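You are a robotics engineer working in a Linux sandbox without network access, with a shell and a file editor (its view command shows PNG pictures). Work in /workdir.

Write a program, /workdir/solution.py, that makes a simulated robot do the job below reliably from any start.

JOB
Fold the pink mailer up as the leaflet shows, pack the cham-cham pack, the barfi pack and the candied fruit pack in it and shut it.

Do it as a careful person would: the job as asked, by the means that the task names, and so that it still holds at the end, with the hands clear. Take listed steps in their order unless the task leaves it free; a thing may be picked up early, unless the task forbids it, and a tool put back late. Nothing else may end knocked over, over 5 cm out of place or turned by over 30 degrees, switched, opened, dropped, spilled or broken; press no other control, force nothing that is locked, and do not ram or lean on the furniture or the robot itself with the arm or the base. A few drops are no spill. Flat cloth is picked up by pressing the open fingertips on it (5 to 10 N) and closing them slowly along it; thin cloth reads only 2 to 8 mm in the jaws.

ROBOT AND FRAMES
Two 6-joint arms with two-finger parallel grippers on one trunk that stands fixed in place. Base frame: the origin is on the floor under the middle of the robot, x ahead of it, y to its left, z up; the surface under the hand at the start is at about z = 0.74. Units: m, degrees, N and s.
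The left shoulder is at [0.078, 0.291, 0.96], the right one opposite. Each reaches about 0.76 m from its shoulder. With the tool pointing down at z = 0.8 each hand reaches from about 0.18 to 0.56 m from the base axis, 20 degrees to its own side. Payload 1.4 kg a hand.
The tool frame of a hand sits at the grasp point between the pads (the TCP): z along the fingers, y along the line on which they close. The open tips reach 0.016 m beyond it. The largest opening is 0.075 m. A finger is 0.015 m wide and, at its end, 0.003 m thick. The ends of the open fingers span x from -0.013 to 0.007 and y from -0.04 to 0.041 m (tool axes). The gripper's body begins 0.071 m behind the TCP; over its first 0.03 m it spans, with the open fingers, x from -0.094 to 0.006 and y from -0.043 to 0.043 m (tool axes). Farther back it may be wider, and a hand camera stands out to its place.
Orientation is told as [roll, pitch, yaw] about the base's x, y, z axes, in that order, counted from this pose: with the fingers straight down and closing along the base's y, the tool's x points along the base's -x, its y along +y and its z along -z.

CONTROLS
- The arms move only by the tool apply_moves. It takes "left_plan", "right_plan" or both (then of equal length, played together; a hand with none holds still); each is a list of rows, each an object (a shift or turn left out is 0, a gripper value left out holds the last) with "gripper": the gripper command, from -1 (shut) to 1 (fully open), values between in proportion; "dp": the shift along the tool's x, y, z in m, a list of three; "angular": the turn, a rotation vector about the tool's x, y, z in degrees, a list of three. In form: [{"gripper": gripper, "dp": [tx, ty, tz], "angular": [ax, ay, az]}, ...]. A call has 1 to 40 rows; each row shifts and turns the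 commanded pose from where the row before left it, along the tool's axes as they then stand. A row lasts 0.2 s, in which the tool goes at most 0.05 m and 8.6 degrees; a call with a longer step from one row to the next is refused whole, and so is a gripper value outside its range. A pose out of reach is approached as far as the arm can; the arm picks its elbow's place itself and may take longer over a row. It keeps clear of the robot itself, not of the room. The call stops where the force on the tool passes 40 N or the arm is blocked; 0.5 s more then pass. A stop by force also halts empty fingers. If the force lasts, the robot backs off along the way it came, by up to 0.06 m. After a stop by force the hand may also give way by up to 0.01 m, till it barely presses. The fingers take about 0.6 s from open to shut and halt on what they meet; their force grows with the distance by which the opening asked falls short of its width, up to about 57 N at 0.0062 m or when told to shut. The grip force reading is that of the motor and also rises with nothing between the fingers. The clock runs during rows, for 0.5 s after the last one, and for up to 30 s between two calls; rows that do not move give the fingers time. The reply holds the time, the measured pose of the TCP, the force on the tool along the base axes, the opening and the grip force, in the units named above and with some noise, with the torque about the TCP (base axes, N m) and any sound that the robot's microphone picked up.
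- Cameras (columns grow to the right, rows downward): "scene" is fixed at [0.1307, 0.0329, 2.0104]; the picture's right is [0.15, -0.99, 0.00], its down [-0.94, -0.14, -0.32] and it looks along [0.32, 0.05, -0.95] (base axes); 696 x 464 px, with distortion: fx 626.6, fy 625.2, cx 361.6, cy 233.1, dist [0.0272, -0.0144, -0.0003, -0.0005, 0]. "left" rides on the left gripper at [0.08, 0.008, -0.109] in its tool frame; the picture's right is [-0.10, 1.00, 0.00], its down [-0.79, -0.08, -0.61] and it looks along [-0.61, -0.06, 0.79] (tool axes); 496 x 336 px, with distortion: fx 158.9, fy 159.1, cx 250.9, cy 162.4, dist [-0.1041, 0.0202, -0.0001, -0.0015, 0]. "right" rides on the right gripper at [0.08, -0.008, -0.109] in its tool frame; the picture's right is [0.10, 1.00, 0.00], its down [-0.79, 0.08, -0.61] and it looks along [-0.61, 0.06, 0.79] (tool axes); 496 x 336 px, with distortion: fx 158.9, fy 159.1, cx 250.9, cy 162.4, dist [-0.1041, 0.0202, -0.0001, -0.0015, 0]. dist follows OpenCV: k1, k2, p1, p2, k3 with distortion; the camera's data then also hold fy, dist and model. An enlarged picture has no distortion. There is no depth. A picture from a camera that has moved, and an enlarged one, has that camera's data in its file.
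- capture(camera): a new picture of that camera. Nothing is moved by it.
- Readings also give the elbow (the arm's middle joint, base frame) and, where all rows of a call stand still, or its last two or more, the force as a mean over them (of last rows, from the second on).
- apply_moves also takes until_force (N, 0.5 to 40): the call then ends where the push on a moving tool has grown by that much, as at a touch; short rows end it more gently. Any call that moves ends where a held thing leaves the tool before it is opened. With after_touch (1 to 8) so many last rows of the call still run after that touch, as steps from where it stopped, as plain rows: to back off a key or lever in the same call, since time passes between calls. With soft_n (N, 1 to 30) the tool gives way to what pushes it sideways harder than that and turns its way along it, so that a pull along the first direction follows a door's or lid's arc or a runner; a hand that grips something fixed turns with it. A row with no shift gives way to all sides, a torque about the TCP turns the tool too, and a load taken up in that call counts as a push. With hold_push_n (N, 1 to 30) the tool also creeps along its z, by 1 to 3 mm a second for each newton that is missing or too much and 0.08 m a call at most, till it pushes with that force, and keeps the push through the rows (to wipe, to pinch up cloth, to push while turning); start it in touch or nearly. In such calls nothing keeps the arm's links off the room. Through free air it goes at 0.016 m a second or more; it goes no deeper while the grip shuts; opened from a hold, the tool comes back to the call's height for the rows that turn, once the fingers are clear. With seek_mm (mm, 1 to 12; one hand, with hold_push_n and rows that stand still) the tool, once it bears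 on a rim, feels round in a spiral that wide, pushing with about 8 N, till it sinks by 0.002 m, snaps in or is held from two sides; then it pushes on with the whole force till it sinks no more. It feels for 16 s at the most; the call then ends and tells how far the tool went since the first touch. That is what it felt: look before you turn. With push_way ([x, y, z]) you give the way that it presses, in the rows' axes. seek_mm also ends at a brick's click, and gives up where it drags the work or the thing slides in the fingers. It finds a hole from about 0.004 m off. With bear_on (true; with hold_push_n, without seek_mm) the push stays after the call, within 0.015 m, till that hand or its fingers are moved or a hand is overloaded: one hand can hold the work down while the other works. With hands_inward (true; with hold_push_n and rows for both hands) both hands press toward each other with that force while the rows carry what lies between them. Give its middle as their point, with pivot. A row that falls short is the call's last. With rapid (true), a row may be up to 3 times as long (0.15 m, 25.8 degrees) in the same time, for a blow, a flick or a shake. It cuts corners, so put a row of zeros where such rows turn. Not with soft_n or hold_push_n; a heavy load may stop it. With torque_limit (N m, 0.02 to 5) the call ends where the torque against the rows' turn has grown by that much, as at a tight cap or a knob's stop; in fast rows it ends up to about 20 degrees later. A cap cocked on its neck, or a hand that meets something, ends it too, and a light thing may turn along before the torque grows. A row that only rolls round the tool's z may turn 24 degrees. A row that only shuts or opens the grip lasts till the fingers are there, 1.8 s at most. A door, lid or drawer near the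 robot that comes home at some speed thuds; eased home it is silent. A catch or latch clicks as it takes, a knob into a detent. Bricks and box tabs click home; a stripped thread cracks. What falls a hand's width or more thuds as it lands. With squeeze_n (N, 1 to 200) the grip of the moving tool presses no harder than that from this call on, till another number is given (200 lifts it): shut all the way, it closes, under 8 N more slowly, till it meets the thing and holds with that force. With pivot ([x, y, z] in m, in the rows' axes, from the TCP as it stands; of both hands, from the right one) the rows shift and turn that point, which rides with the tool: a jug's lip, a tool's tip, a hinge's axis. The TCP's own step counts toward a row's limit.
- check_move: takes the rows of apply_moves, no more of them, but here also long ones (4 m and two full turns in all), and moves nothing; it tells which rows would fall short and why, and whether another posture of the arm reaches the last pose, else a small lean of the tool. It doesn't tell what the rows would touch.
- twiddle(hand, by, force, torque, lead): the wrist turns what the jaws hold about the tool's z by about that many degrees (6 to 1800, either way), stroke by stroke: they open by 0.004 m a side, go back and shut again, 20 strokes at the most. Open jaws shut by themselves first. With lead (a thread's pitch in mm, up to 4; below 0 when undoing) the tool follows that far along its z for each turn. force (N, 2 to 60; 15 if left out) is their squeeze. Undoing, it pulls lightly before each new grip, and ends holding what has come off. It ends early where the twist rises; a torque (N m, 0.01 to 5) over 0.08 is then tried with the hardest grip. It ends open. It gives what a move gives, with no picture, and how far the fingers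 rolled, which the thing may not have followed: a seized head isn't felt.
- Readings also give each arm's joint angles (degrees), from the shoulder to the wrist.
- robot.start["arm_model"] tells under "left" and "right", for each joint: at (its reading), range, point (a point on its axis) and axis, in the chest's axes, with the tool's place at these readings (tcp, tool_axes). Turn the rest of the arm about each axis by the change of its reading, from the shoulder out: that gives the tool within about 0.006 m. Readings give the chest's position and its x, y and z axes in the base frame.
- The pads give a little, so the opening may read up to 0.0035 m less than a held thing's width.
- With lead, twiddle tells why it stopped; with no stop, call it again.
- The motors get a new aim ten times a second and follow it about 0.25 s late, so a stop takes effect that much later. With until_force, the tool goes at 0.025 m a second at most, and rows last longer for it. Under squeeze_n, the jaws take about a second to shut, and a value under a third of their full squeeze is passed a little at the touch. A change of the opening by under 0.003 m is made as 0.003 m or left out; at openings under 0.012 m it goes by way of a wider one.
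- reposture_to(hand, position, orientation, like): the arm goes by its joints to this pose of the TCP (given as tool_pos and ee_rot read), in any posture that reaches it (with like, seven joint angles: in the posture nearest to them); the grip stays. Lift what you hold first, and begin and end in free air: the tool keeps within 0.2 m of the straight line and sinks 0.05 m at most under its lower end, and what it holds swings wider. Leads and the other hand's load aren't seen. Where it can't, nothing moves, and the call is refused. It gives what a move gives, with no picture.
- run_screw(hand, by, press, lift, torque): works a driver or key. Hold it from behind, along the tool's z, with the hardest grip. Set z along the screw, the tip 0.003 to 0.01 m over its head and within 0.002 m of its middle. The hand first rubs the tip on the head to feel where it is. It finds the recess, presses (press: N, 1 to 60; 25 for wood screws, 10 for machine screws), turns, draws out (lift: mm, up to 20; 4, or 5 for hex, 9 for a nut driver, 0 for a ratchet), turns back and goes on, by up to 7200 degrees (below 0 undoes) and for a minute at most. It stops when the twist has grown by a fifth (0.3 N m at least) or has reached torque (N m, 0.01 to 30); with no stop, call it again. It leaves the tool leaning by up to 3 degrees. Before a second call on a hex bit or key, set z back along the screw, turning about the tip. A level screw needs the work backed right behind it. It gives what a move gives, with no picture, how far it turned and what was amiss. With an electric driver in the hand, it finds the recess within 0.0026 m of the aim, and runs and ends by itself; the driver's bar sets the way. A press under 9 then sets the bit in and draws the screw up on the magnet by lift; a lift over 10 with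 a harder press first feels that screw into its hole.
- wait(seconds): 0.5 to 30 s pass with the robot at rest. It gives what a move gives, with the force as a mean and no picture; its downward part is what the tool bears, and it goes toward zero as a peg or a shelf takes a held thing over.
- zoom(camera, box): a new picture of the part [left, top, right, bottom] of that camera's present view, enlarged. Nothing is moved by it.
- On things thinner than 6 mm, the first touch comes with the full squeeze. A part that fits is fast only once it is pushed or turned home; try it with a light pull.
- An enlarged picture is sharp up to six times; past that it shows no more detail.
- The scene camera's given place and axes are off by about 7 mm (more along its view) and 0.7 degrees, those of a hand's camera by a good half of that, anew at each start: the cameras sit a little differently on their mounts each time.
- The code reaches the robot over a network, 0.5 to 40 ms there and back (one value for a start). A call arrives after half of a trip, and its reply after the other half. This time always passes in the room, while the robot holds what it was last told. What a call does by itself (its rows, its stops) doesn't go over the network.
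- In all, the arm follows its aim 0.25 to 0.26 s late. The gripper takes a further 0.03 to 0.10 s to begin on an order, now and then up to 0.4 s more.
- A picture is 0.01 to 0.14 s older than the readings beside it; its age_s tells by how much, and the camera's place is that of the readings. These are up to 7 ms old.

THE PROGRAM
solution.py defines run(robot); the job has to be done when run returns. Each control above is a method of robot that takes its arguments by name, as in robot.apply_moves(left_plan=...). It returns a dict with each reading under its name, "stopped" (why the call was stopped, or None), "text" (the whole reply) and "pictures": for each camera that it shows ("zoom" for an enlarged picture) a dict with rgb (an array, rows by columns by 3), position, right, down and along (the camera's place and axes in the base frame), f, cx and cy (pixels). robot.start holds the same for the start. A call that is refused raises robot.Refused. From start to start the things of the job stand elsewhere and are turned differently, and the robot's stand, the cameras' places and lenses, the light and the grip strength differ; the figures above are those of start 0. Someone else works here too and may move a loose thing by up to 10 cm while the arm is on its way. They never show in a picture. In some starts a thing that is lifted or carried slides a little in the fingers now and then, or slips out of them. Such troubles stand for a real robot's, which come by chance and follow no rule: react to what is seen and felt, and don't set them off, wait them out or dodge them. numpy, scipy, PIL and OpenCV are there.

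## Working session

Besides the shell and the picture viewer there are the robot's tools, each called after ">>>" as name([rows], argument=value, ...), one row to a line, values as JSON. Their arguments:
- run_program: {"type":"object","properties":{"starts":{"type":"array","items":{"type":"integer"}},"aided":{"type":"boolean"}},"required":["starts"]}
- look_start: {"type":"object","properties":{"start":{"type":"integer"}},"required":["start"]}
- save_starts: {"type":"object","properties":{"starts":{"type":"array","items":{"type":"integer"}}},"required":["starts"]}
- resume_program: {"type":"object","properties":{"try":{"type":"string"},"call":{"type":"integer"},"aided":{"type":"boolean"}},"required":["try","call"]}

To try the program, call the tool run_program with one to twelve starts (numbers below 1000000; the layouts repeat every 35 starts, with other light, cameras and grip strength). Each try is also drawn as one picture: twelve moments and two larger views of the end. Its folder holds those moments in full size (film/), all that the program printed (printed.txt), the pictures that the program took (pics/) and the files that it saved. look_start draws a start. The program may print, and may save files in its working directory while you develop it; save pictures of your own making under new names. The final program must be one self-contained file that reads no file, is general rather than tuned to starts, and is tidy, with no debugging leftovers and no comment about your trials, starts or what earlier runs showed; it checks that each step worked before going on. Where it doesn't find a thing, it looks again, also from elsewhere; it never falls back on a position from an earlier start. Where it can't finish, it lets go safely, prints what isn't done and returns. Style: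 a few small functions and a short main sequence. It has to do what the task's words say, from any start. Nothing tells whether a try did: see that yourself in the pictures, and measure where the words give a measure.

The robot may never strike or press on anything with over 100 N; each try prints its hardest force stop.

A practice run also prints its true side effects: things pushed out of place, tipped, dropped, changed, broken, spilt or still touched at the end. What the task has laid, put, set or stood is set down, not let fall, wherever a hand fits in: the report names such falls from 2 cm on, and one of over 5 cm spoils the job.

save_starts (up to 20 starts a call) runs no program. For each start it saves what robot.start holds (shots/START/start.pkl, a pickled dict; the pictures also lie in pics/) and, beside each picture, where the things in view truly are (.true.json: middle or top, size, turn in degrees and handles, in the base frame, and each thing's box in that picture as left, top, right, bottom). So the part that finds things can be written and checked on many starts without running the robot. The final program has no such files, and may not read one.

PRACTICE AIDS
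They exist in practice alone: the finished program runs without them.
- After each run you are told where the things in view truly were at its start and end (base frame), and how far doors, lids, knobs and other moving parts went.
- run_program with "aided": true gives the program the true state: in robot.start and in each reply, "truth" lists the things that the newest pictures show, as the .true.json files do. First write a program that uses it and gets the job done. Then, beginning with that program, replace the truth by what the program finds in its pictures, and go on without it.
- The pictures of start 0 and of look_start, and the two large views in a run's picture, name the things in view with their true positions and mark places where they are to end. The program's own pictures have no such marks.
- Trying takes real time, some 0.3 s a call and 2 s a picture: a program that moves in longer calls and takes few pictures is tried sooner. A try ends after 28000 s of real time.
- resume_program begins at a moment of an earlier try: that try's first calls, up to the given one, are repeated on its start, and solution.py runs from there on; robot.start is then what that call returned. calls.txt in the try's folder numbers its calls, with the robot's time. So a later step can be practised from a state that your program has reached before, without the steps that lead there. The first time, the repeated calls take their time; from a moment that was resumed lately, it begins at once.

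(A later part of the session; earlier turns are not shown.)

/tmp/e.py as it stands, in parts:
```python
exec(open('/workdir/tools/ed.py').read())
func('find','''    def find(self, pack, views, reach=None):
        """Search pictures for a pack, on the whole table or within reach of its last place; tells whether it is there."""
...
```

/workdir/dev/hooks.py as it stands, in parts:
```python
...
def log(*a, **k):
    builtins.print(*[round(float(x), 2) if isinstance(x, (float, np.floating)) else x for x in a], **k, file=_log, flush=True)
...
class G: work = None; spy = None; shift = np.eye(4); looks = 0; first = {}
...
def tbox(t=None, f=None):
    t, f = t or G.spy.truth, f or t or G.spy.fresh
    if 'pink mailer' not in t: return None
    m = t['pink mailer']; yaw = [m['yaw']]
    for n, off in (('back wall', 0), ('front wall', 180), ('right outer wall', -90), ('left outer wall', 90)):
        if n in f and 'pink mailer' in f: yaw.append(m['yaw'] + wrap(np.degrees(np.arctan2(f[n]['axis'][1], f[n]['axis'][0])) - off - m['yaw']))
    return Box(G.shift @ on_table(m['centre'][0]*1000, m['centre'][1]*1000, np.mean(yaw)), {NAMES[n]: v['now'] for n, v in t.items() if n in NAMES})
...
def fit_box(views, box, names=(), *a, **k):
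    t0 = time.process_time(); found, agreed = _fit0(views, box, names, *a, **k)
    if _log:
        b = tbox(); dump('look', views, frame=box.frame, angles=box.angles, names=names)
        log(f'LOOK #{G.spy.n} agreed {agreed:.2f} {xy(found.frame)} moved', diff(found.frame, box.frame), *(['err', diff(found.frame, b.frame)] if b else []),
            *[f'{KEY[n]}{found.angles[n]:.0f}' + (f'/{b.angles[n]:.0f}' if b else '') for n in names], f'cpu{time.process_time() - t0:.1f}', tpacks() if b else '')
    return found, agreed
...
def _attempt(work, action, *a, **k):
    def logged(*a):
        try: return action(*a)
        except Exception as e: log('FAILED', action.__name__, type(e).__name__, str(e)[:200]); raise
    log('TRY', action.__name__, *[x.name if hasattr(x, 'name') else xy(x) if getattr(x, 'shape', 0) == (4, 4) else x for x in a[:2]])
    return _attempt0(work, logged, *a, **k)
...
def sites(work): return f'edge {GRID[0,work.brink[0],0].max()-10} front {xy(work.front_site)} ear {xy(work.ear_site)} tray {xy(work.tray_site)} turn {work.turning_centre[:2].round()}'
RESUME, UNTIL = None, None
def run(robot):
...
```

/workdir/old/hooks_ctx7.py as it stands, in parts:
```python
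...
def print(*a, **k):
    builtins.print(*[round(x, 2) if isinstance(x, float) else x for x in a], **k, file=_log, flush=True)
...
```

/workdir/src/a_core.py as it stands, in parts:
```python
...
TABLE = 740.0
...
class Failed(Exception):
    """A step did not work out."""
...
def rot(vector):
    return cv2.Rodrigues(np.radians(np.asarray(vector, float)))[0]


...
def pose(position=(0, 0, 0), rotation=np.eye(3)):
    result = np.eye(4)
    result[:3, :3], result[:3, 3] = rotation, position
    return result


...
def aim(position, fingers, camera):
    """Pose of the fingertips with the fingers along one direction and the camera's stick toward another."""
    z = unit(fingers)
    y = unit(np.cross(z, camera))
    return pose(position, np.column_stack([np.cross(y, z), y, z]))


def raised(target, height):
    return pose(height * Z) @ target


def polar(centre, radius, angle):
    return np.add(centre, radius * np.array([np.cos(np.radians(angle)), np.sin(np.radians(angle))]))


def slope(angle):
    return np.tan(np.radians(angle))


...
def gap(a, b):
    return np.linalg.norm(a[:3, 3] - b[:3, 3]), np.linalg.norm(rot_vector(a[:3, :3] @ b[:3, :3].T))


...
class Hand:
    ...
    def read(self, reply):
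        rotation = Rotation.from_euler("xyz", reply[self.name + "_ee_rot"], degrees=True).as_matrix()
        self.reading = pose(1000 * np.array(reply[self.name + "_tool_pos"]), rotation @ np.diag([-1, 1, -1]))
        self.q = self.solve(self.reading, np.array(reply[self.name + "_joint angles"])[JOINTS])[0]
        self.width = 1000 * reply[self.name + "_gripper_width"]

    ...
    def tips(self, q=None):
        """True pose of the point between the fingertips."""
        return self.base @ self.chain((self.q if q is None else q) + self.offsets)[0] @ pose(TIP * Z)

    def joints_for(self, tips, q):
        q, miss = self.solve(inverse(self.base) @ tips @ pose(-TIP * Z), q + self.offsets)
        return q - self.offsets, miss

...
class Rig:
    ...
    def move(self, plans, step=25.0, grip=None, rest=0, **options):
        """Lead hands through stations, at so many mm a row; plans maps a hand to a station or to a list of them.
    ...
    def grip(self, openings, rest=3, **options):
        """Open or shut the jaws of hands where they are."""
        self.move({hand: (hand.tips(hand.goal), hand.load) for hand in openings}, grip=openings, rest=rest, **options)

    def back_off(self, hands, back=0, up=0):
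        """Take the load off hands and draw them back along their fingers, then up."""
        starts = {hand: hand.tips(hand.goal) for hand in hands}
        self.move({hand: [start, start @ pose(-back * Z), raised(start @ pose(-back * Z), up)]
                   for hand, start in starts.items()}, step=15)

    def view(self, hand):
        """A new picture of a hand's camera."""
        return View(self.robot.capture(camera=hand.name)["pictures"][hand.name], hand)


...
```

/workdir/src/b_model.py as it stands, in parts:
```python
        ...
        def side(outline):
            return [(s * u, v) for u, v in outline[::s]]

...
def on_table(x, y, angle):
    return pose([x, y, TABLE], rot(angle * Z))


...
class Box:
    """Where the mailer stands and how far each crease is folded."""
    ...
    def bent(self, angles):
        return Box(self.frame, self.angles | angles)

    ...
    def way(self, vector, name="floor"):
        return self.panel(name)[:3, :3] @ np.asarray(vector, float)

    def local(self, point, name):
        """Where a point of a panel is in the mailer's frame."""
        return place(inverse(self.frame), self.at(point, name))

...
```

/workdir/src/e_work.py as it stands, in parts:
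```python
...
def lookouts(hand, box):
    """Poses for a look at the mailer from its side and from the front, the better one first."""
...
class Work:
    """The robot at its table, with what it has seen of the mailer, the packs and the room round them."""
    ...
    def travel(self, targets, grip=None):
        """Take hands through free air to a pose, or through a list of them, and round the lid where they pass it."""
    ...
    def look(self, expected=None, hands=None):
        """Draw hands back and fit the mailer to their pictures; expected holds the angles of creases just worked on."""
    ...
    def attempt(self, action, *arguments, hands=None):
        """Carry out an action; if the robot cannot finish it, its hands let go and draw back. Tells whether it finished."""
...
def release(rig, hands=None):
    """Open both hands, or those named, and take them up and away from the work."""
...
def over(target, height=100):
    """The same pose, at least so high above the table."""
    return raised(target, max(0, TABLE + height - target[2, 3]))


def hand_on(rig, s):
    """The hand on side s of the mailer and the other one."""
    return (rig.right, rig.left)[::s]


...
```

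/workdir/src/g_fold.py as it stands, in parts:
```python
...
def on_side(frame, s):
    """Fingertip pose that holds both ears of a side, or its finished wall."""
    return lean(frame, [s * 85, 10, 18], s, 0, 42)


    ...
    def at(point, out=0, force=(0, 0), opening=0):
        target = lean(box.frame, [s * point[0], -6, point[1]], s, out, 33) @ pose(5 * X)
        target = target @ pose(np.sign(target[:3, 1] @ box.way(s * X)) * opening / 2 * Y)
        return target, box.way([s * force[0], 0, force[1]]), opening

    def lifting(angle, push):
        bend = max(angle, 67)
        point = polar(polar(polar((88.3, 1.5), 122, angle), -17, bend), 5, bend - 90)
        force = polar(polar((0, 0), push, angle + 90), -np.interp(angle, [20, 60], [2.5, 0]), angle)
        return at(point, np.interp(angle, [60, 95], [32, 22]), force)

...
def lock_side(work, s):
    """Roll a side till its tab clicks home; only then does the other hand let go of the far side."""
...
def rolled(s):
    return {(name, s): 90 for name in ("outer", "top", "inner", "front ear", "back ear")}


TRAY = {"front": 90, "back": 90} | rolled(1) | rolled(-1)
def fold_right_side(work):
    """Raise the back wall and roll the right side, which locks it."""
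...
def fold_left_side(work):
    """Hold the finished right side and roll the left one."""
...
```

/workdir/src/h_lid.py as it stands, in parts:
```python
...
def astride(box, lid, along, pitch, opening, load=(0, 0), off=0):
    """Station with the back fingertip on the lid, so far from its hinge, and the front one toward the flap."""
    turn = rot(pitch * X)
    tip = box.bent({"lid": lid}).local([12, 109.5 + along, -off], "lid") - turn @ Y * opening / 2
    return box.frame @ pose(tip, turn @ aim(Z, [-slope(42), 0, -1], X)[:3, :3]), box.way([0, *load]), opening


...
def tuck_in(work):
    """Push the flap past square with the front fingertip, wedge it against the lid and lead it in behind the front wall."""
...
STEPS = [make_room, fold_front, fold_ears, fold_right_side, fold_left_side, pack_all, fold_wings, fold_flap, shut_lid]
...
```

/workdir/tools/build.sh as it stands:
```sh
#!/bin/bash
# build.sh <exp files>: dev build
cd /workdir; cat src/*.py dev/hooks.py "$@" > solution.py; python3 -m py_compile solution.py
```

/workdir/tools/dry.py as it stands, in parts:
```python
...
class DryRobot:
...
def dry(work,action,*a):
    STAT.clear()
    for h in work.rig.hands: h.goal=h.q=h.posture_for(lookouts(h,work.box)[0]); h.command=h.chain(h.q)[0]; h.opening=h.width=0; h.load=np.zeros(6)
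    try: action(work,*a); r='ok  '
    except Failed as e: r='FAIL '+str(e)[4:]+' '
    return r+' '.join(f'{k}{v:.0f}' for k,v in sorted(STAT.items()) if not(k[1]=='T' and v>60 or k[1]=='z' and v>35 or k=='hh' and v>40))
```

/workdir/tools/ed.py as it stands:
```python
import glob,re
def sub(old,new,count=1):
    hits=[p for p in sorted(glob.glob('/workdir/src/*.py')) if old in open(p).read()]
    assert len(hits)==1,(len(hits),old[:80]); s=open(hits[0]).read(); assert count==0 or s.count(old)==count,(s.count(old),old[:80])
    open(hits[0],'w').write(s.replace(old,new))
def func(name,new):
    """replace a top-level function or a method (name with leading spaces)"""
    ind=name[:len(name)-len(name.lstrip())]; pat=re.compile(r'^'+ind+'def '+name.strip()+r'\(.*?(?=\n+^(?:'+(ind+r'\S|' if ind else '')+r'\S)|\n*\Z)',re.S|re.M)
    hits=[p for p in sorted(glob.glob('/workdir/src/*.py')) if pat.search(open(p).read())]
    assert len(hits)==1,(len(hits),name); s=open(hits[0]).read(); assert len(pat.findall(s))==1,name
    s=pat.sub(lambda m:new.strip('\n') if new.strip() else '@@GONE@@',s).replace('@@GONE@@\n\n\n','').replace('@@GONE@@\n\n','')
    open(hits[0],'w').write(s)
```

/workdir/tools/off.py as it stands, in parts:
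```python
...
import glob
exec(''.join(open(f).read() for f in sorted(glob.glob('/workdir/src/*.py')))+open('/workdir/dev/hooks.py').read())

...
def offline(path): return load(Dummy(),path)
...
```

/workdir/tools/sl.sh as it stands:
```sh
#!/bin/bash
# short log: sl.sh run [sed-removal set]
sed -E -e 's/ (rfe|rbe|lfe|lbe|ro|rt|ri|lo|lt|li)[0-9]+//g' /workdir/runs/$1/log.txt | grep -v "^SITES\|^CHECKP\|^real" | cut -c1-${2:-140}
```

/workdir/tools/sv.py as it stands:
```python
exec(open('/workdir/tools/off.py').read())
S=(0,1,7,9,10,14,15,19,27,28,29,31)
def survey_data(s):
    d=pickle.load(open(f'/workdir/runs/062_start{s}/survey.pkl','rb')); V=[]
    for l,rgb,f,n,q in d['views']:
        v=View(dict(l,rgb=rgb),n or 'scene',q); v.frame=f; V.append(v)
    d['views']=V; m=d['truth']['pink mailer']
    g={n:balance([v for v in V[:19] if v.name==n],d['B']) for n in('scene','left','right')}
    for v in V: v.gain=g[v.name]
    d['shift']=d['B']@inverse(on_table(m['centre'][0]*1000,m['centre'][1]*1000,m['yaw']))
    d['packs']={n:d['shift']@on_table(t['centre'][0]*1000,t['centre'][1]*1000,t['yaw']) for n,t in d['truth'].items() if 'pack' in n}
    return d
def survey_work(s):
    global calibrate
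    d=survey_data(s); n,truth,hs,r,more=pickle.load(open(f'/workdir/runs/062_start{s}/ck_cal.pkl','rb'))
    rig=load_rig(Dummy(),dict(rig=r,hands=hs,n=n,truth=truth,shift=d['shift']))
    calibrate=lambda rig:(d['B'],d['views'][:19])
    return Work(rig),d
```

```bash
cd /workdir && sed -i "s/^func('find',/func('    find',/" /tmp/e.py && cat >> /tmp/e.py <<'E'
func('    look','''    def look(self, expected=None):
        """Draw the hands back and fit the mailer to their pictures; expected holds the angles of creases just worked on."""
        hands, guess = self.rig.hands, self.box.bent(expected or {})
        for choice in (0, 1):
            self.attempt(Work.travel, {hand: lookouts(hand, guess)[choice] for hand in hands}, dict.fromkeys(hands, 0))
            self.views = self.views[:2 * choice] + [self.rig.view(hand) for hand in hands]
            self.box, agreed = fit_box(self.views, guess, list(expected or {}), self.others | self.brink)
            if agreed > 0.88:
                return
        if agreed < 0.5:
            raise Failed("the mailer does not look as it should")
''')
sub("def attempt(self, action, *arguments, hands=None):","def attempt(self, action, *arguments):")
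sub("release(self.rig, hands)","release(self.rig)")
func('release','''def release(rig):
    """Open both hands and take them up and away from the work."""
    for hand in rig.hands:
        try:
            rig.move({hand: hand.tips()}, grip={hand: min(75, hand.width + 20)}, rest=2, squeeze_n=200)
            rig.back_off([hand], 40, np.clip(TABLE + 110 - hand.tips()[2, 3], 0, 60))
            rig.move({hand: pose(hand.side * np.clip(200 - hand.side * hand.tips()[1, 3], 0, 70) * Y) @ hand.tips(hand.goal)})
        except (Failed, rig.robot.Refused):
            continue
''')
sub('''def roll_side(work, s, hold):
    """Lift a side from the table, roll it over the ears and press its tab home, while the other hand holds the far side."""
    rig, box = work.rig, work.box
    hand, other = hand_on(rig, s)
    clicks = rig.clicks
''','''def hold_right_side(work):
    """Grip the finished right side."""
    hand, wall = work.rig.right, on_side(work.box.frame, 1)
    work.rig.travel({hand: [over(wall @ pose(-72 * Z), 110), wall @ pose(-72 * Z)]}, grip={hand: 36})
    work.rig.move({hand: wall}, step=12)
    work.rig.grip({hand: 0})
    if not 6 < hand.width < 13:
        raise Failed("the right side is not in the jaws")


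def check_hold(work):
    """Make sure that the mailer has not slipped in the hand that holds it."""
    seen = fit_box([work.rig.view(hand) for hand in work.rig.hands], work.box, ["back"], work.others | work.brink)[0]
    if seen.angles["back"] < 75 or np.greater(gap(seen.frame, work.box.frame), (1600, 700)).any():
        raise Failed("the mailer has slipped in the jaws")


def roll_side(work, s):
    """Lift a side from the table, roll it over the ears and press its tab home, while the other hand holds the far side."""
    rig, box = work.rig, work.box
    hand, other = hand_on(rig, s)
    clicks, hold = rig.clicks, other.tips(other.goal)
''')
sub("return at(point, np.interp(angle, [60, 95], [32, 22]), force)","return at(point, np.interp(angle, [60, 95], [32, 22]), force, np.interp(angle, [50, 92], [0, 54]))")
sub("polar(polar(polar((88.3, 1.5), 122, angle), -17, bend), 5, bend - 90)","polar(polar(polar((88.3, 1.5), 122, angle), -19, bend), 5, bend - 90)")
sub("polar(polar((86.5, 60), 45, angle), 3.5, angle - 90)","polar(polar((86.5, 60), 43, angle), 3.5, angle - 90)")
sub("((100, 3, 0, 20), (115, 4.5, 0, 18), (135, 3, 0, 15), (135, 3, 54, 15))","((100, 3, 54, 20), (115, 4.5, 54, 18), (135, 3, 54, 15))")
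sub('''hand: lifting(17, 1.5)}, step=8)
''','''hand: lifting(17, 1.5)}, step=8)
    check_hold(work)
''')
sub('''    rig.grip({hand: 22}, rest=2, squeeze_n=200)
    rig.back_off([hand], 72)
''','''    rig.grip({hand: 22}, rest=2, squeeze_n=200)
    rig.back_off([hand], 72)
    rig.move({hand: at((190, 110), 10)[0], other: hold})
    rig.grip({other: 30}, rest=2)
    rig.back_off([other], 72, 20)
''')
func('lock_side','''def lock_side(work, s, take_hold):
    """Take hold of the far side and roll a side, till it stays rolled and keeps the back wall up."""
    for _ in range(4):
        clicks = work.rig.clicks
        if work.attempt(take_hold):
            work.attempt(roll_side, s)
        if work.rig.clicks > clicks:
            work.box = work.box.bent(rolled(s))
            work.look({"back": 90, ("outer", s): 90})
        else:
            work.look({"back": 70, ("outer", s): 30, ("top", s): 10, ("inner", s): 10})
        if min(work.box.angles["back"], work.box.angles["outer", s]) > 75 and work.attempt(press_top, s):
            work.box = work.box.bent(rolled(s))
            return
    raise Failed("a side does not stay rolled")
''')
func('fold_right_side','''def fold_right_side(work):
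    """Raise the back wall and roll the right side, which locks it."""
    lock_side(work, 1, raise_back)
''')
func('fold_left_side','''def fold_left_side(work):
    """Hold the finished right side and roll the left one."""
    lock_side(work, -1, hold_right_side)
    work.box = work.box.bent(TRAY)
    work.look()
''')
sub('''    rig.back_off([right], 50)
''','''    rig.back_off([right], 50)
    rig.travel({right: lookouts(right, work.box)[0]}, grip={right: 0})
    work.box = fit_box([rig.view(right)], work.box.bent({"back": 88}), ["back"], work.others | work.brink)[0]
    if work.box.angles["back"] < 75:
        raise Failed("the back wall is not held up")
''')
func('astride','''def astride(box, middle, pitch, opening, load):
    """Station with the jaws across the lid's front edge; their middle and the load are given along v and z."""
    return box.frame @ pose([12, *middle], rot(pitch * X) @ aim(Z, [-slope(42), 0, -1], X)[:3, :3]), box.way([0, *load]), opening
''')
func('tuck_in','''def tuck_in(work):
    """Push the flap past square with the front fingertip, wedge it against the lid and lead it in behind the front wall."""
    rig, box, hand = work.rig, work.box, work.rig.right
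    start = box.angles["lid"]

    def spot(lid, flap, name, along):
        return box.bent({"lid": lid, "flap": flap}).local([0, along, 0], name)[1:]

    def pushing(lid, flap, force):
        opening, pitch = min(75, 48 + start), start / 2
        middle = polar(spot(lid, flap, "flap", 250) + [0, 3], opening / 2, pitch)
        return astride(box, middle, pitch, opening, polar((0, 0), force, 1.3 * start - 90))

    def wedging(lid, flap, on_flap_at, on_lid_at, load):
        front, back = spot(lid, flap, "flap", 209 + on_flap_at), spot(lid, flap, "lid", 209 - on_lid_at)
        return astride(box, (front + back) / 2, np.degrees(np.arctan2(*(back - front)[::-1])), np.linalg.norm(back - front), load)

    def pressing(lid, pitch, opening, force):
        return astride(box, polar(spot(lid, 90, "lid", 172.5), -opening / 2, pitch), pitch, opening, (-1, -force))

    first, _, opening = pushing(start, box.angles["flap"], 0)
    lids = np.minimum(start + np.array([0, 6, 10, 11, 12]), [90, 50, 46, 45, 45])
    flaps = np.interp([0, 0.31, 0.59, 0.81, 1], [0, 1], [box.angles["flap"] + 2, 112])
    rig.travel({hand: [over(first, 200), raised(first, 55)]}, grip={hand: opening})
    rig.move({hand: raised(first, 12)}, step=12)
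    rig.move({hand: [pushing(*at) for at in zip(lids, flaps, (0, 1.8, 3.5, 3.5, 3))]}, step=5, rest=1)
    rig.move({hand: [wedging(*at) for at in (
        (16, 112, 42, 22, (-1.2, -3.5)), (22, 112, 42, 24, (-2, -4)), (30, 112, 41, 26, (-1.8, -4)),
        (42, 112, 40, 28, (-1.2, -4.2)), (48, 112, 40, 28, (-1.1, -4.2)), (54, 112, 40, 28, (-1, -4.2)),
        (62, 112, 38, 30, (-1, -4.2)), (70, 110, 33, 36, (-1, -4.2))) if at[0] > lids[-1]]}, step=4, rest=1)
    rig.move({hand: [pressing(*at) for at in ((72, 12, 46, 5), (74, -12, 48, 5.5), (82, -12, 48, 6), (90, -12, 48, 9))]},
             step=5, rest=3)
    rig.back_off([hand], up=60)
''')
func('shut_lid','''def shut_lid(work):
    """Shut the lid with its wings and flap inside the walls."""
    for _ in range(5):
        work.attempt(tuck_in if work.box.angles["lid"] < 66 else press_lid)
        work.box = work.box.bent({("wing", 1): 92, ("wing", -1): 92})
        work.look({"lid": 88, "flap": 88})
        if work.box.angles["lid"] > 86:
            return
    raise Failed("the lid does not stay shut")
''')
E
python3 /tmp/e.py && python3 - <<'E'
s=open('/workdir/dev/hooks.py').read()
s=s.replace("    log('TRY', action.__name__,","    if action.__name__ != 'travel': log('TRY', action.__name__,")
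s=s.replace("RESUME, UNTIL = None, None","""def rebase(work, n):
    G.spy.n = n
    for h in work.rig.hands:
        h.read(work.rig.robot.start); h.goal, h.command, h.doubt, h.opening = h.q.copy(), h.reading, 1.0, h.width; h.lead, h.load = np.zeros((2, 6))
RESUME, UNTIL = None, None""")
open('/workdir/dev/hooks.py','w').write(s)
E
cat > dev/x.py <<'E'
RESUME, UNTIL = ('076_start53','shut_lid'), None
_shut = shut_lid
def shut_lid(work):
    rebase(work, 327)
    work.box = Box(tbox().frame, work.box.angles | {("wing", 1): 92, ("wing", -1): 92})
    work.look({"lid": 88, "flap": 88})
    _shut(work)
STEPS[-1] = shut_lid
E
tools/build.sh dev/x.py; cat tools/dry.py | head -40
```

```text
exec(open('/workdir/tools/sv.py').read())
class DryRobot:
    start={}; Refused=KeyError; n=0; clock=0; truth={}; fresh={}
    def wait(s,**k): pass
STAT={}
def dry_play(rig,rows,**o):
    for steps in zip(*rows.values()):
        for h,s in zip(rows,steps): h.command,h.goal,h.lead,h.load,h.opening=s; h.q=h.goal; h.width=max(2,h.opening)
        pts={}
        for h in rig.hands:
            P,t=pts[h]=arm_points(h,h.q,h.width); mid=(abs(P[:,1])<260)&(P[:,2]<1000)
            def low(k,v): STAT[h.name[0]+k]=min(STAT.get(h.name[0]+k,1e9),v)
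            C,ct=arm_points(h,h.solve(h.command,h.q)[0]-h.offsets,h.width)
            low('T',min(C[(ct!='wrist')&(ct!='motor')&(C[:,2]<850),0].min(initial=900)-158,C[ct=='motor',0].min()-160))
            low('z',P[(t!='tip')&(t!='finger'),2].min()-TABLE)
            m=np.minimum(h.q-h.range[:,0],h.range[:,1]-h.q)
            for i in range(6):
                if m[i]<10: low(f'j{i+1}',m[i])
        if len(rows)==2 or 1:
            d=cKDTree(pts[rig.left][0]).query(pts[rig.right][0][::3])[0].min(); STAT['hh']=min(STAT.get('hh',1e9),d)
Rig.play=dry_play; Rig.move=_move0
def dry(work,action,*a):
    STAT.clear()
    for h in work.rig.hands: h.goal=h.q=h.posture_for(lookouts(h,work.box)[0]); h.command=h.chain(h.q)[0]; h.opening=h.width=0; h.load=np.zeros(6)
    try: action(work,*a); r='ok  '
    except Failed as e: r='FAIL '+str(e)[4:]+' '
    return r+' '.join(f'{k}{v:.0f}' for k,v in sorted(STAT.items()) if not(k[1]=='T' and v>60 or k[1]=='z' and v>35 or k=='hh' and v>40))
```

>>> resume_program(try="076_start53", call=327, aided=true)

```text
start 53: the program ran to its end; ended at 767 s after 23 calls; force stops 0; side effects: none; picture: runs/079_start53/film.png
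truly, at the start (base frame, m): pink mailer middle [0.44, -0.031, 0.741], turned -71.0 degrees; cham-cham pack middle [0.493, -0.274, 0.752], turned -10.0 degrees; pink mailer inside top [0.444, -0.029, 0.743], turned -71.0 degrees; barfi pack middle [0.422, 0.214, 0.75], turned 179.0 degrees; candied fruit pack middle [0.451, -0.352, 0.75], turned 160.0 degrees; pink mailer left front ear middle [0.331, 0.045, 0.741], turned to -0.0 degrees (shut 90.0, open 0.0); steel leg sleeve middle [0.372, -0.477, 0.773], turned -90.0 degrees; steel leg sleeve middle [0.372, -0.532, 0.773], turned -90.0 degrees; steel leg sleeve middle [0.372, -0.587, 0.773], turned -90.0 degrees; brass pillar sleeve middle [0.424, -0.477, 0.789], turned -90.0 degrees; brass pillar sleeve middle [0.424, -0.532, 0.789], turned -90.0 degrees; pink mailer left wall top middle [0.392, 0.111, 0.741], turned to -0.0 degrees (shut 90.0, open 0.0); pink mailer left inner wall middle [0.382, 0.141, 0.741], turned to -0.0 degrees (shut 90.0, open 0.0); pink mailer left outer wall middle [0.402, 0.081, 0.741], turned to -0.0 degrees (shut 90.0, open 0.0); brass pillar sleeve middle [0.424, -0.587, 0.789], turned -90.0 degrees; pink mailer front wall middle [0.364, -0.057, 0.741], turned to 0.0 degrees (shut 90.0, open 0.0)
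truly, at the end (base frame, m): pink mailer middle [0.465, -0.181, 0.741], turned -91.0 degrees; pink mailer inside top [0.469, -0.181, 0.743], turned -91.0 degrees; barfi pack middle [0.495, -0.143, 0.777], turned 87.0 degrees; candied fruit pack middle [0.477, -0.209, 0.777], turned 8.0 degrees; pink mailer tuck flap middle [0.459, -0.181, 0.89], turned to 77.7 degrees (shut 90.0, open 0.0); pink mailer lid middle [0.501, -0.182, 0.847], turned to 20.0 degrees (shut 90.0, open 0.0); pink mailer right lid wing middle [0.479, -0.258, 0.84], turned to 92.0 degrees (shut 90.0, open 0.0); pink mailer left lid wing middle [0.483, -0.105, 0.84], turned to 90.5 degrees (shut 90.0, open 0.0); pink mailer right wall top middle [0.463, -0.266, 0.799], turned to 91.2 degrees (shut 90.0, open 0.0); pink mailer left wall top middle [0.467, -0.096, 0.799], turned to 92.1 degrees (shut 90.0, open 0.0); pink mailer front wall middle [0.414, -0.18, 0.77], turned to 90.2 degrees (shut 90.0, open 0.0); pink mailer back wall middle [0.517, -0.182, 0.771], turned to 89.3 degrees (shut 90.0, open 0.0); pink mailer right inner wall middle [0.463, -0.262, 0.771], turned to 88.1 degrees (shut 90.0, open 0.0); pink mailer left inner wall middle [0.467, -0.1, 0.771], turned to 87.2 degrees (shut 90.0, open 0.0); pink mailer left outer wall middle [0.467, -0.093, 0.771], turned to 89.5 degrees (shut 90.0, open 0.0); brass pillar sleeve middle [0.424, -0.477, 0.789], turned -90.0 degrees
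truly, parts that move: pink mailer left front ear turns from 90 (shut) to 0 (open) degrees: -0 at the start, -0 to -0 on the way, -0 at the end; pink mailer left wall top turns from 90 (shut) to 0 (open) degrees: -0 at the start, -0 to 93.6 on the way, 92.1 at the end; pink mailer left inner wall turns from 90 (shut) to 0 (open) degrees: -0 at the start, -0 to 87.2 on the way, 87.2 at the end; pink mailer left outer wall turns from 90 (shut) to 0 (open) degrees: -0 at the start, -0 to 89.5 on the way, 89.5 at the end; pink mailer front wall turns from 90 (shut) to 0 (open) degrees: 0 at the start, 0 to 90.2 on the way, 90.2 at the end; pink mailer right lid wing turns from 90 (shut) to 0 (open) degrees: 92.7 at the start, 92 to 92.7 on the way, 92 at the end; pink mailer tuck flap turns from 90 (shut) to 0 (open) degrees: 53.9 at the start, 53.9 to 136.9 on the way, 77.7 at the end; pink mailer left lid wing turns from 90 (shut) to 0 (open) degrees: 91.2 at the start, 90.5 to 91.2 on the way, 90.5 at the end
given up: the mailer does not look as it should
```

```bash
cd /workdir && tools/sl.sh 079_start53 150 | grep -v "attempt\|logged"
```

```text
LOOK #330 agreed 0.91 [449 -14 y-90] moved [1.2 0.  1. ] err [1.2 0.  1. ] L33/33 T76/76 cpu0.4  chamin[ 3. 13. 15.]y-177 barfin[-32.   8.  37.]y-179 
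TRY tuck_in
#331 t734 tuck_in:1730 r[11 -7 197] e[-2 -1 -2] r0 w75.1 | [449 -12 y-91] F90 B91 L33 T76 rw93 lw91
#332 t735 tuck_in:1731 r[13 -7 157] e[-1 -2 1] r0 w75.1 | [449 -12 y-91] F90 B91 L33 T76 rw93 lw91
#333 t738 tuck_in:1732 r[17 -7 100] e[5 -1 -6] r1 w75.1 | [454 -14 y-89] F90 B91 L45 T110 rw93 lw91
  STOP 334 stopped in row 9 (right hand): the held thing left the tool; the commanded pose is now the | [419 -14 y-89] F90 B91 L32 T130 rw93 lw91
  STOP 335 stopped in row 5 (right hand): the held thing left the tool; the commanded pose is now the | [416 -14 y-88] F90 B90 L35 T133 rw93 lw91
#336 t745 tuck_in:1733 r[16 19 84] e[3 14 12] r4 w41.6 | [418 -13 y-88] t9 F90 B90 L42 T128 rw93 lw91
#337 t748 tuck_in:1737 r[20 90 24] e[22 -26 -42] r8 w49.1 | [299 -27 y-90] t89 F90 B89 L41 T128 rw93 lw91
#338 t751 tuck_in:1739 r[16 62 114] e[1 -5 -12] r2 w49.4 | [347 -12 y-89] t22 F90 B89 L6 T98 rw93 lw91
LOOK #341 agreed 0.58 [384 -154 y14] moved [140.5 -65.8 104. ] err [ -14.8  -33.2 -166.4] L50/5 T0/98 cpu0.4  chamin[ -2.  29. 100.]y-178t32 barfin[-5
LOOK #344 agreed 0.48 [392 -190 y-20] moved [176.2 -58.   70. ] err [  2.8 -75.5  73.7] L7/5 T55/99 cpu1.0  chamin[ -1.  23. 199.]y-180t19 barfin[-51.
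GIVEN UP 344 the mailer does not look as it should | run:1933 > shut_lid:1945 > shut_lid:1756 > look:904
#345 t761 release:954 l[-348 -10 293] e[0 0 0] r0 w20.0 | [467 -192 y-93] t19 F90 B89 L5 T99 rw93 lw91
#346 t763 release:955 l[-366 -24 325] e[0 1 0] r1 w20.0 | [467 -192 y-93] t19 F90 B89 L5 T99 rw93 lw91
#347 t764 release:956 l[-392 -25 327] e[-1 2 3] r1 w20.0 | [467 -192 y-93] t19 F90 B89 L5 T99 rw93 lw91
  TEXT 348 heard: thud
#348 t765 release:954 r[-4 20 288] e[-1 4 3] r1 w69.4 | [457 -189 y-92] F90 B89 L20 T78 rw92 lw90
#349 t766 release:955 r[14 7 328] e[-2 4 10] r3 w69.4 | [457 -189 y-92] F90 B89 L20 T78 rw92 lw90
#350 t767 release:956 r[14 7 328] e[-2 4 10] r3 w69.4 | [457 -189 y-92] F90 B89 L20 T78 rw92 lw90
```

```bash
cd /workdir && cat > dev/two.py <<'E'
def on_lid(box, s, name, along, pitch, press=0, draw=0, off=0):
    """Station of a fingertip on the outside of the lid or flap, from side s; it presses on it and draws it along."""
    turn = rot(pitch * X) @ aim(Z, [-s * slope(50), 0, -1], s * X)[:3, :3]
    return box.frame @ pose(box.local([s * 20, along, -3 - off], name), turn), box.way([0, draw, press], name)


def tuck_in(work):
    """One fingertip keeps the flap past square and leads it in behind the front wall while another pushes the lid down."""
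    rig, box = work.rig, work.box
    left, right = rig.hands

    def flap(lid, angle, *how):
        return on_lid(box.bent({"lid": lid, "flap": angle}), 1, "flap", 247, np.interp(lid + angle, [60, 175], [0, 35]), *how)

    def lid(angle, *how):
        return on_lid(box.bent({"lid": angle}), -1, "lid", 185, np.interp(angle, [10, 70], [-20, 10]), *how)

    start = box.angles["lid"], box.angles["flap"]
    half = min(start[0] + 12, 45)
    rig.travel({right: [over(flap(*start)[0], 200), raised(flap(*start)[0], 50)],
                left: [pose(box.way(-130 * X)) @ lid(min(start[0], half), 0, 0, 25)[0], lid(min(start[0], half), 0, 0, 25)[0]]}, grip={left: 0, right: 0})
    rig.move({right: raised(flap(*start)[0], 12)}, step=12)
    draw = 1.5 if start[0] < 15 else -0.3
    rig.move({right: [flap(*start)] + [flap(np.interp(t, [0, 0.6], [start[0], half]), start[1] + t * (112 - start[1]), press, t * draw)
                                       for t, press in ((0.3, 1.8), (0.6, 3), (1, 3.2))]}, step=5, rest=1)
    rig.move({left: lid(half)}, step=8)
    for angle in np.linspace(half + 4, 66, 7):
        rig.move({right: flap(angle, 112, 3.2, 1), left: lid(angle, np.interp(angle, [22, 35], [3, 1.8]))}, step=4)
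    rig.move({right: flap(66, 112)[0] @ pose(-10 * Z), left: lid(69, 3)}, step=4)
    rig.move({right: flap(66, 112)[0] @ pose(-60 * Z), left: lid(69, 3)}, step=12)
    rig.move({left: [lid(80, 4), lid(90, 10)]}, step=5, rest=6)
    rig.back_off([left], up=60)
E
cat > /tmp/d.py <<'E'
exec(open('/workdir/tools/dry.py').read()); exec(open('/workdir/dev/two.py').read())
w=offline('076_start53/ck_shut_lid.pkl'); w.rig.robot=DryRobot()
for x,y,a in ((462,-10,-89),(480,0,-85),(440,-20,-95)):
  for L,T in ((0,55),(33,76),(52,60)):
    w.box=Box(on_table(x,y,a),w.box.angles|{'lid':L,'flap':T}); print(x,L,dry(w,tuck_in))
E
python3 /tmp/d.py
```

```text
462 0 FAIL left hand cannot reach [540. 141. 875.] 
462 33 ok  hh39
462 52 ok  hh39
480 0 FAIL left hand cannot reach [548. 156. 875.] 
480 33 ok  hh39
480 52 ok  hh39
440 0 FAIL left hand cannot reach [534. 122. 875.] 
440 33 ok  hh39
440 52 ok  hh39
```

```bash
cd /workdir && cat > /tmp/d.py <<'E'
exec(open('/workdir/tools/dry.py').read()); exec(open('/workdir/dev/two.py').read())
w=offline('076_start53/ck_shut_lid.pkl'); h=w.rig.left
for x in (450,462,475):
  b=Box(on_table(x,-10,-89),w.box.angles|{'lid':0,'flap':55})
  for p in (-20,-12,-5,0):
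    out=f'{x} p{p}'
    for L,off in ((0,15),(12,15),(12,0),(25,0)):
        T=on_lid(b.bent({'lid':L}),-1,'lid',185,p,0,0,off)[0]; q,m=min((h.joints_for(T,np.array([-20,35,90,20,90,r],float)) for r in (0,-85,85)),key=lambda r:r[1])
        out+=f' | {q.round().astype(int).tolist()} m{m:.0f}'
    print(out)
print(h.range.T)
E
python3 /tmp/d.py
```

```text
450 p-20 | [18, 76, 16, 82, 38, -58] m10 | [19, 73, 18, 84, 38, -60] m0 | [20, 63, 40, 72, 38, -59] m0 | [20, 57, 53, 65, 38, -58] m0
450 p-12 | [19, 64, 37, 68, 41, -61] m0 | [20, 57, 49, 61, 41, -60] m0 | [21, 52, 58, 56, 41, -59] m0 | [21, 48, 67, 51, 41, -58] m0
450 p-5 | [20, 54, 55, 53, 43, -61] m0 | [21, 49, 63, 49, 43, -60] m0 | [21, 46, 70, 45, 44, -59] m0 | [22, 42, 78, 40, 44, -58] m0
450 p0 | [21, 49, 65, 44, 45, -61] m0 | [21, 45, 71, 41, 45, -60] m0 | [22, 42, 78, 37, 46, -59] m0 | [23, 39, 84, 33, 46, -58] m0
462 p-20 | [18, 76, 16, 80, 38, -57] m15 | [19, 75, 16, 83, 38, -59] m9 | [19, 70, 26, 79, 38, -60] m0 | [20, 61, 45, 69, 38, -59] m0
462 p-12 | [19, 73, 19, 77, 40, -61] m0 | [19, 62, 40, 66, 41, -60] m0 | [20, 56, 52, 60, 41, -59] m0 | [21, 51, 61, 54, 41, -58] m0
462 p-5 | [20, 58, 48, 57, 43, -61] m0 | [20, 53, 57, 52, 43, -60] m0 | [21, 49, 65, 47, 43, -60] m0 | [22, 45, 73, 43, 44, -58] m0
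462 p0 | [20, 52, 59, 47, 45, -62] m0 | [21, 48, 66, 43, 45, -61] m0 | [21, 45, 73, 39, 46, -60] m0 | [22, 41, 80, 35, 46, -59] m0
475 p-20 | [18, 76, 16, 77, 38, -55] m19 | [18, 76, 16, 80, 38, -57] m14 | [19, 76, 16, 83, 38, -59] m8 | [19, 67, 33, 75, 38, -60] m0
475 p-12 | [18, 75, 16, 77, 40, -60] m9 | [19, 70, 25, 74, 40, -61] m0 | [20, 61, 42, 65, 41, -60] m0 | [20, 55, 54, 58, 41, -59] m0
475 p-5 | [19, 63, 37, 62, 43, -62] m0 | [20, 57, 49, 56, 43, -61] m0 | [20, 52, 58, 51, 43, -60] m0 | [21, 48, 67, 46, 44, -59] m0
475 p0 | [20, 56, 51, 51, 45, -62] m0 | [20, 51, 60, 47, 45, -61] m0 | [21, 48, 67, 42, 45, -61] m0 | [22, 44, 75, 38, 46, -60] m0
[[-148.  -88.   18.  -88.    2. -118.]
 [ 173.  118.  175.   88.  178.  118.]]
```

```bash
cd /workdir && sed -i 's/\[-20, 10\]/[-5, 10]/; s/0, 0, 25)/0, 0, 18)/g' dev/two.py && tools/build.sh dev/two.py dev/x.py
```

```text
(no output)
```

>>> resume_program(try="076_start53", call=327, aided=true)

```text
start 53: the program ran to its end; ended at 869 s after 90 calls; force stops 0; side effects: none; picture: runs/080_start53/film.png
truly, at the start (base frame, m): pink mailer middle [0.44, -0.031, 0.741], turned -71.0 degrees; cham-cham pack middle [0.493, -0.274, 0.752], turned -10.0 degrees; pink mailer inside top [0.444, -0.029, 0.743], turned -71.0 degrees; barfi pack middle [0.422, 0.214, 0.75], turned 179.0 degrees; candied fruit pack middle [0.451, -0.352, 0.75], turned 160.0 degrees; pink mailer left front ear middle [0.331, 0.045, 0.741], turned to -0.0 degrees (shut 90.0, open 0.0); steel leg sleeve middle [0.372, -0.477, 0.773], turned -90.0 degrees; steel leg sleeve middle [0.372, -0.532, 0.773], turned -90.0 degrees; steel leg sleeve middle [0.372, -0.587, 0.773], turned -90.0 degrees; brass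 pillar sleeve middle [0.424, -0.477, 0.789], turned -90.0 degrees; brass pillar sleeve middle [0.424, -0.532, 0.789], turned -90.0 degrees; pink mailer left wall top middle [0.392, 0.111, 0.741], turned to -0.0 degrees (shut 90.0, open 0.0); pink mailer left inner wall middle [0.382, 0.141, 0.741], turned to -0.0 degrees (shut 90.0, open 0.0); pink mailer left outer wall middle [0.402, 0.081, 0.741], turned to -0.0 degrees (shut 90.0, open 0.0); brass pillar sleeve middle [0.424, -0.587, 0.789], turned -90.0 degrees; pink mailer front wall middle [0.364, -0.057, 0.741], turned to 0.0 degrees (shut 90.0, open 0.0)
truly, at the end (base frame, m): pink mailer middle [0.523, 0.03, 0.741], turned -53.0 degrees; cham-cham pack middle [0.536, 0.034, 0.755], turned 128.0 degrees; pink mailer inside top [0.527, 0.032, 0.743], turned -53.0 degrees; candied fruit pack middle [0.557, 0.0, 0.777], turned 38.0 degrees; pink mailer tuck flap middle [0.481, -0.003, 0.848], turned to 60.1 degrees (shut 90.0, open 0.0); pink mailer left lid wing middle [0.475, 0.089, 0.812], turned to 91.0 degrees (shut 90.0, open 0.0); pink mailer left wall top middle [0.472, 0.097, 0.799], turned to 93.5 degrees (shut 90.0, open 0.0); pink mailer left outer wall middle [0.47, 0.1, 0.771], turned to 89.5 degrees (shut 90.0, open 0.0); pink mailer left inner wall middle [0.474, 0.094, 0.771], turned to 85.8 degrees (shut 90.0, open 0.0); pink mailer right lid wing middle [0.567, -0.033, 0.812], turned to 92.6 degrees (shut 90.0, open 0.0); pink mailer right wall top middle [0.575, -0.038, 0.799], turned to 91.4 degrees (shut 90.0, open 0.0); pink mailer front wall middle [0.483, -0.001, 0.77], turned to 90.8 degrees (shut 90.0, open 0.0); pink mailer lid middle [0.531, 0.036, 0.829], turned to 52.8 degrees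 (shut 90.0, open 0.0); pink mailer right outer wall middle [0.577, -0.041, 0.771], turned to 89.5 degrees (shut 90.0, open 0.0); pink mailer back wall middle [0.564, 0.06, 0.771], turned to 91.1 degrees (shut 90.0, open 0.0); brass pillar sleeve middle [0.424, -0.477, 0.789], turned -90.0 degrees
truly, parts that move: pink mailer left front ear turns from 90 (shut) to 0 (open) degrees: -0 at the start, -0 to -0 on the way, -0 at the end; pink mailer left wall top turns from 90 (shut) to 0 (open) degrees: -0 at the start, -0 to 93.6 on the way, 93.5 at the end; pink mailer left inner wall turns from 90 (shut) to 0 (open) degrees: -0 at the start, -0 to 85.8 on the way, 85.8 at the end; pink mailer left outer wall turns from 90 (shut) to 0 (open) degrees: -0 at the start, -0 to 89.5 on the way, 89.5 at the end; pink mailer front wall turns from 90 (shut) to 0 (open) degrees: 0 at the start, 0 to 91.3 on the way, 90.8 at the end; pink mailer right lid wing turns from 90 (shut) to 0 (open) degrees: 92.7 at the start, 92.6 to 92.7 on the way, 92.6 at the end; pink mailer left lid wing turns from 90 (shut) to 0 (open) degrees: 91.1 at the start, 91 to 91.1 on the way, 91 at the end; pink mailer right wall top turns from 90 (shut) to 0 (open) degrees: 91.4 at the start, 91.4 to 91.4 on the way, 91.4 at the end
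given up: the lid does not stay shut
```

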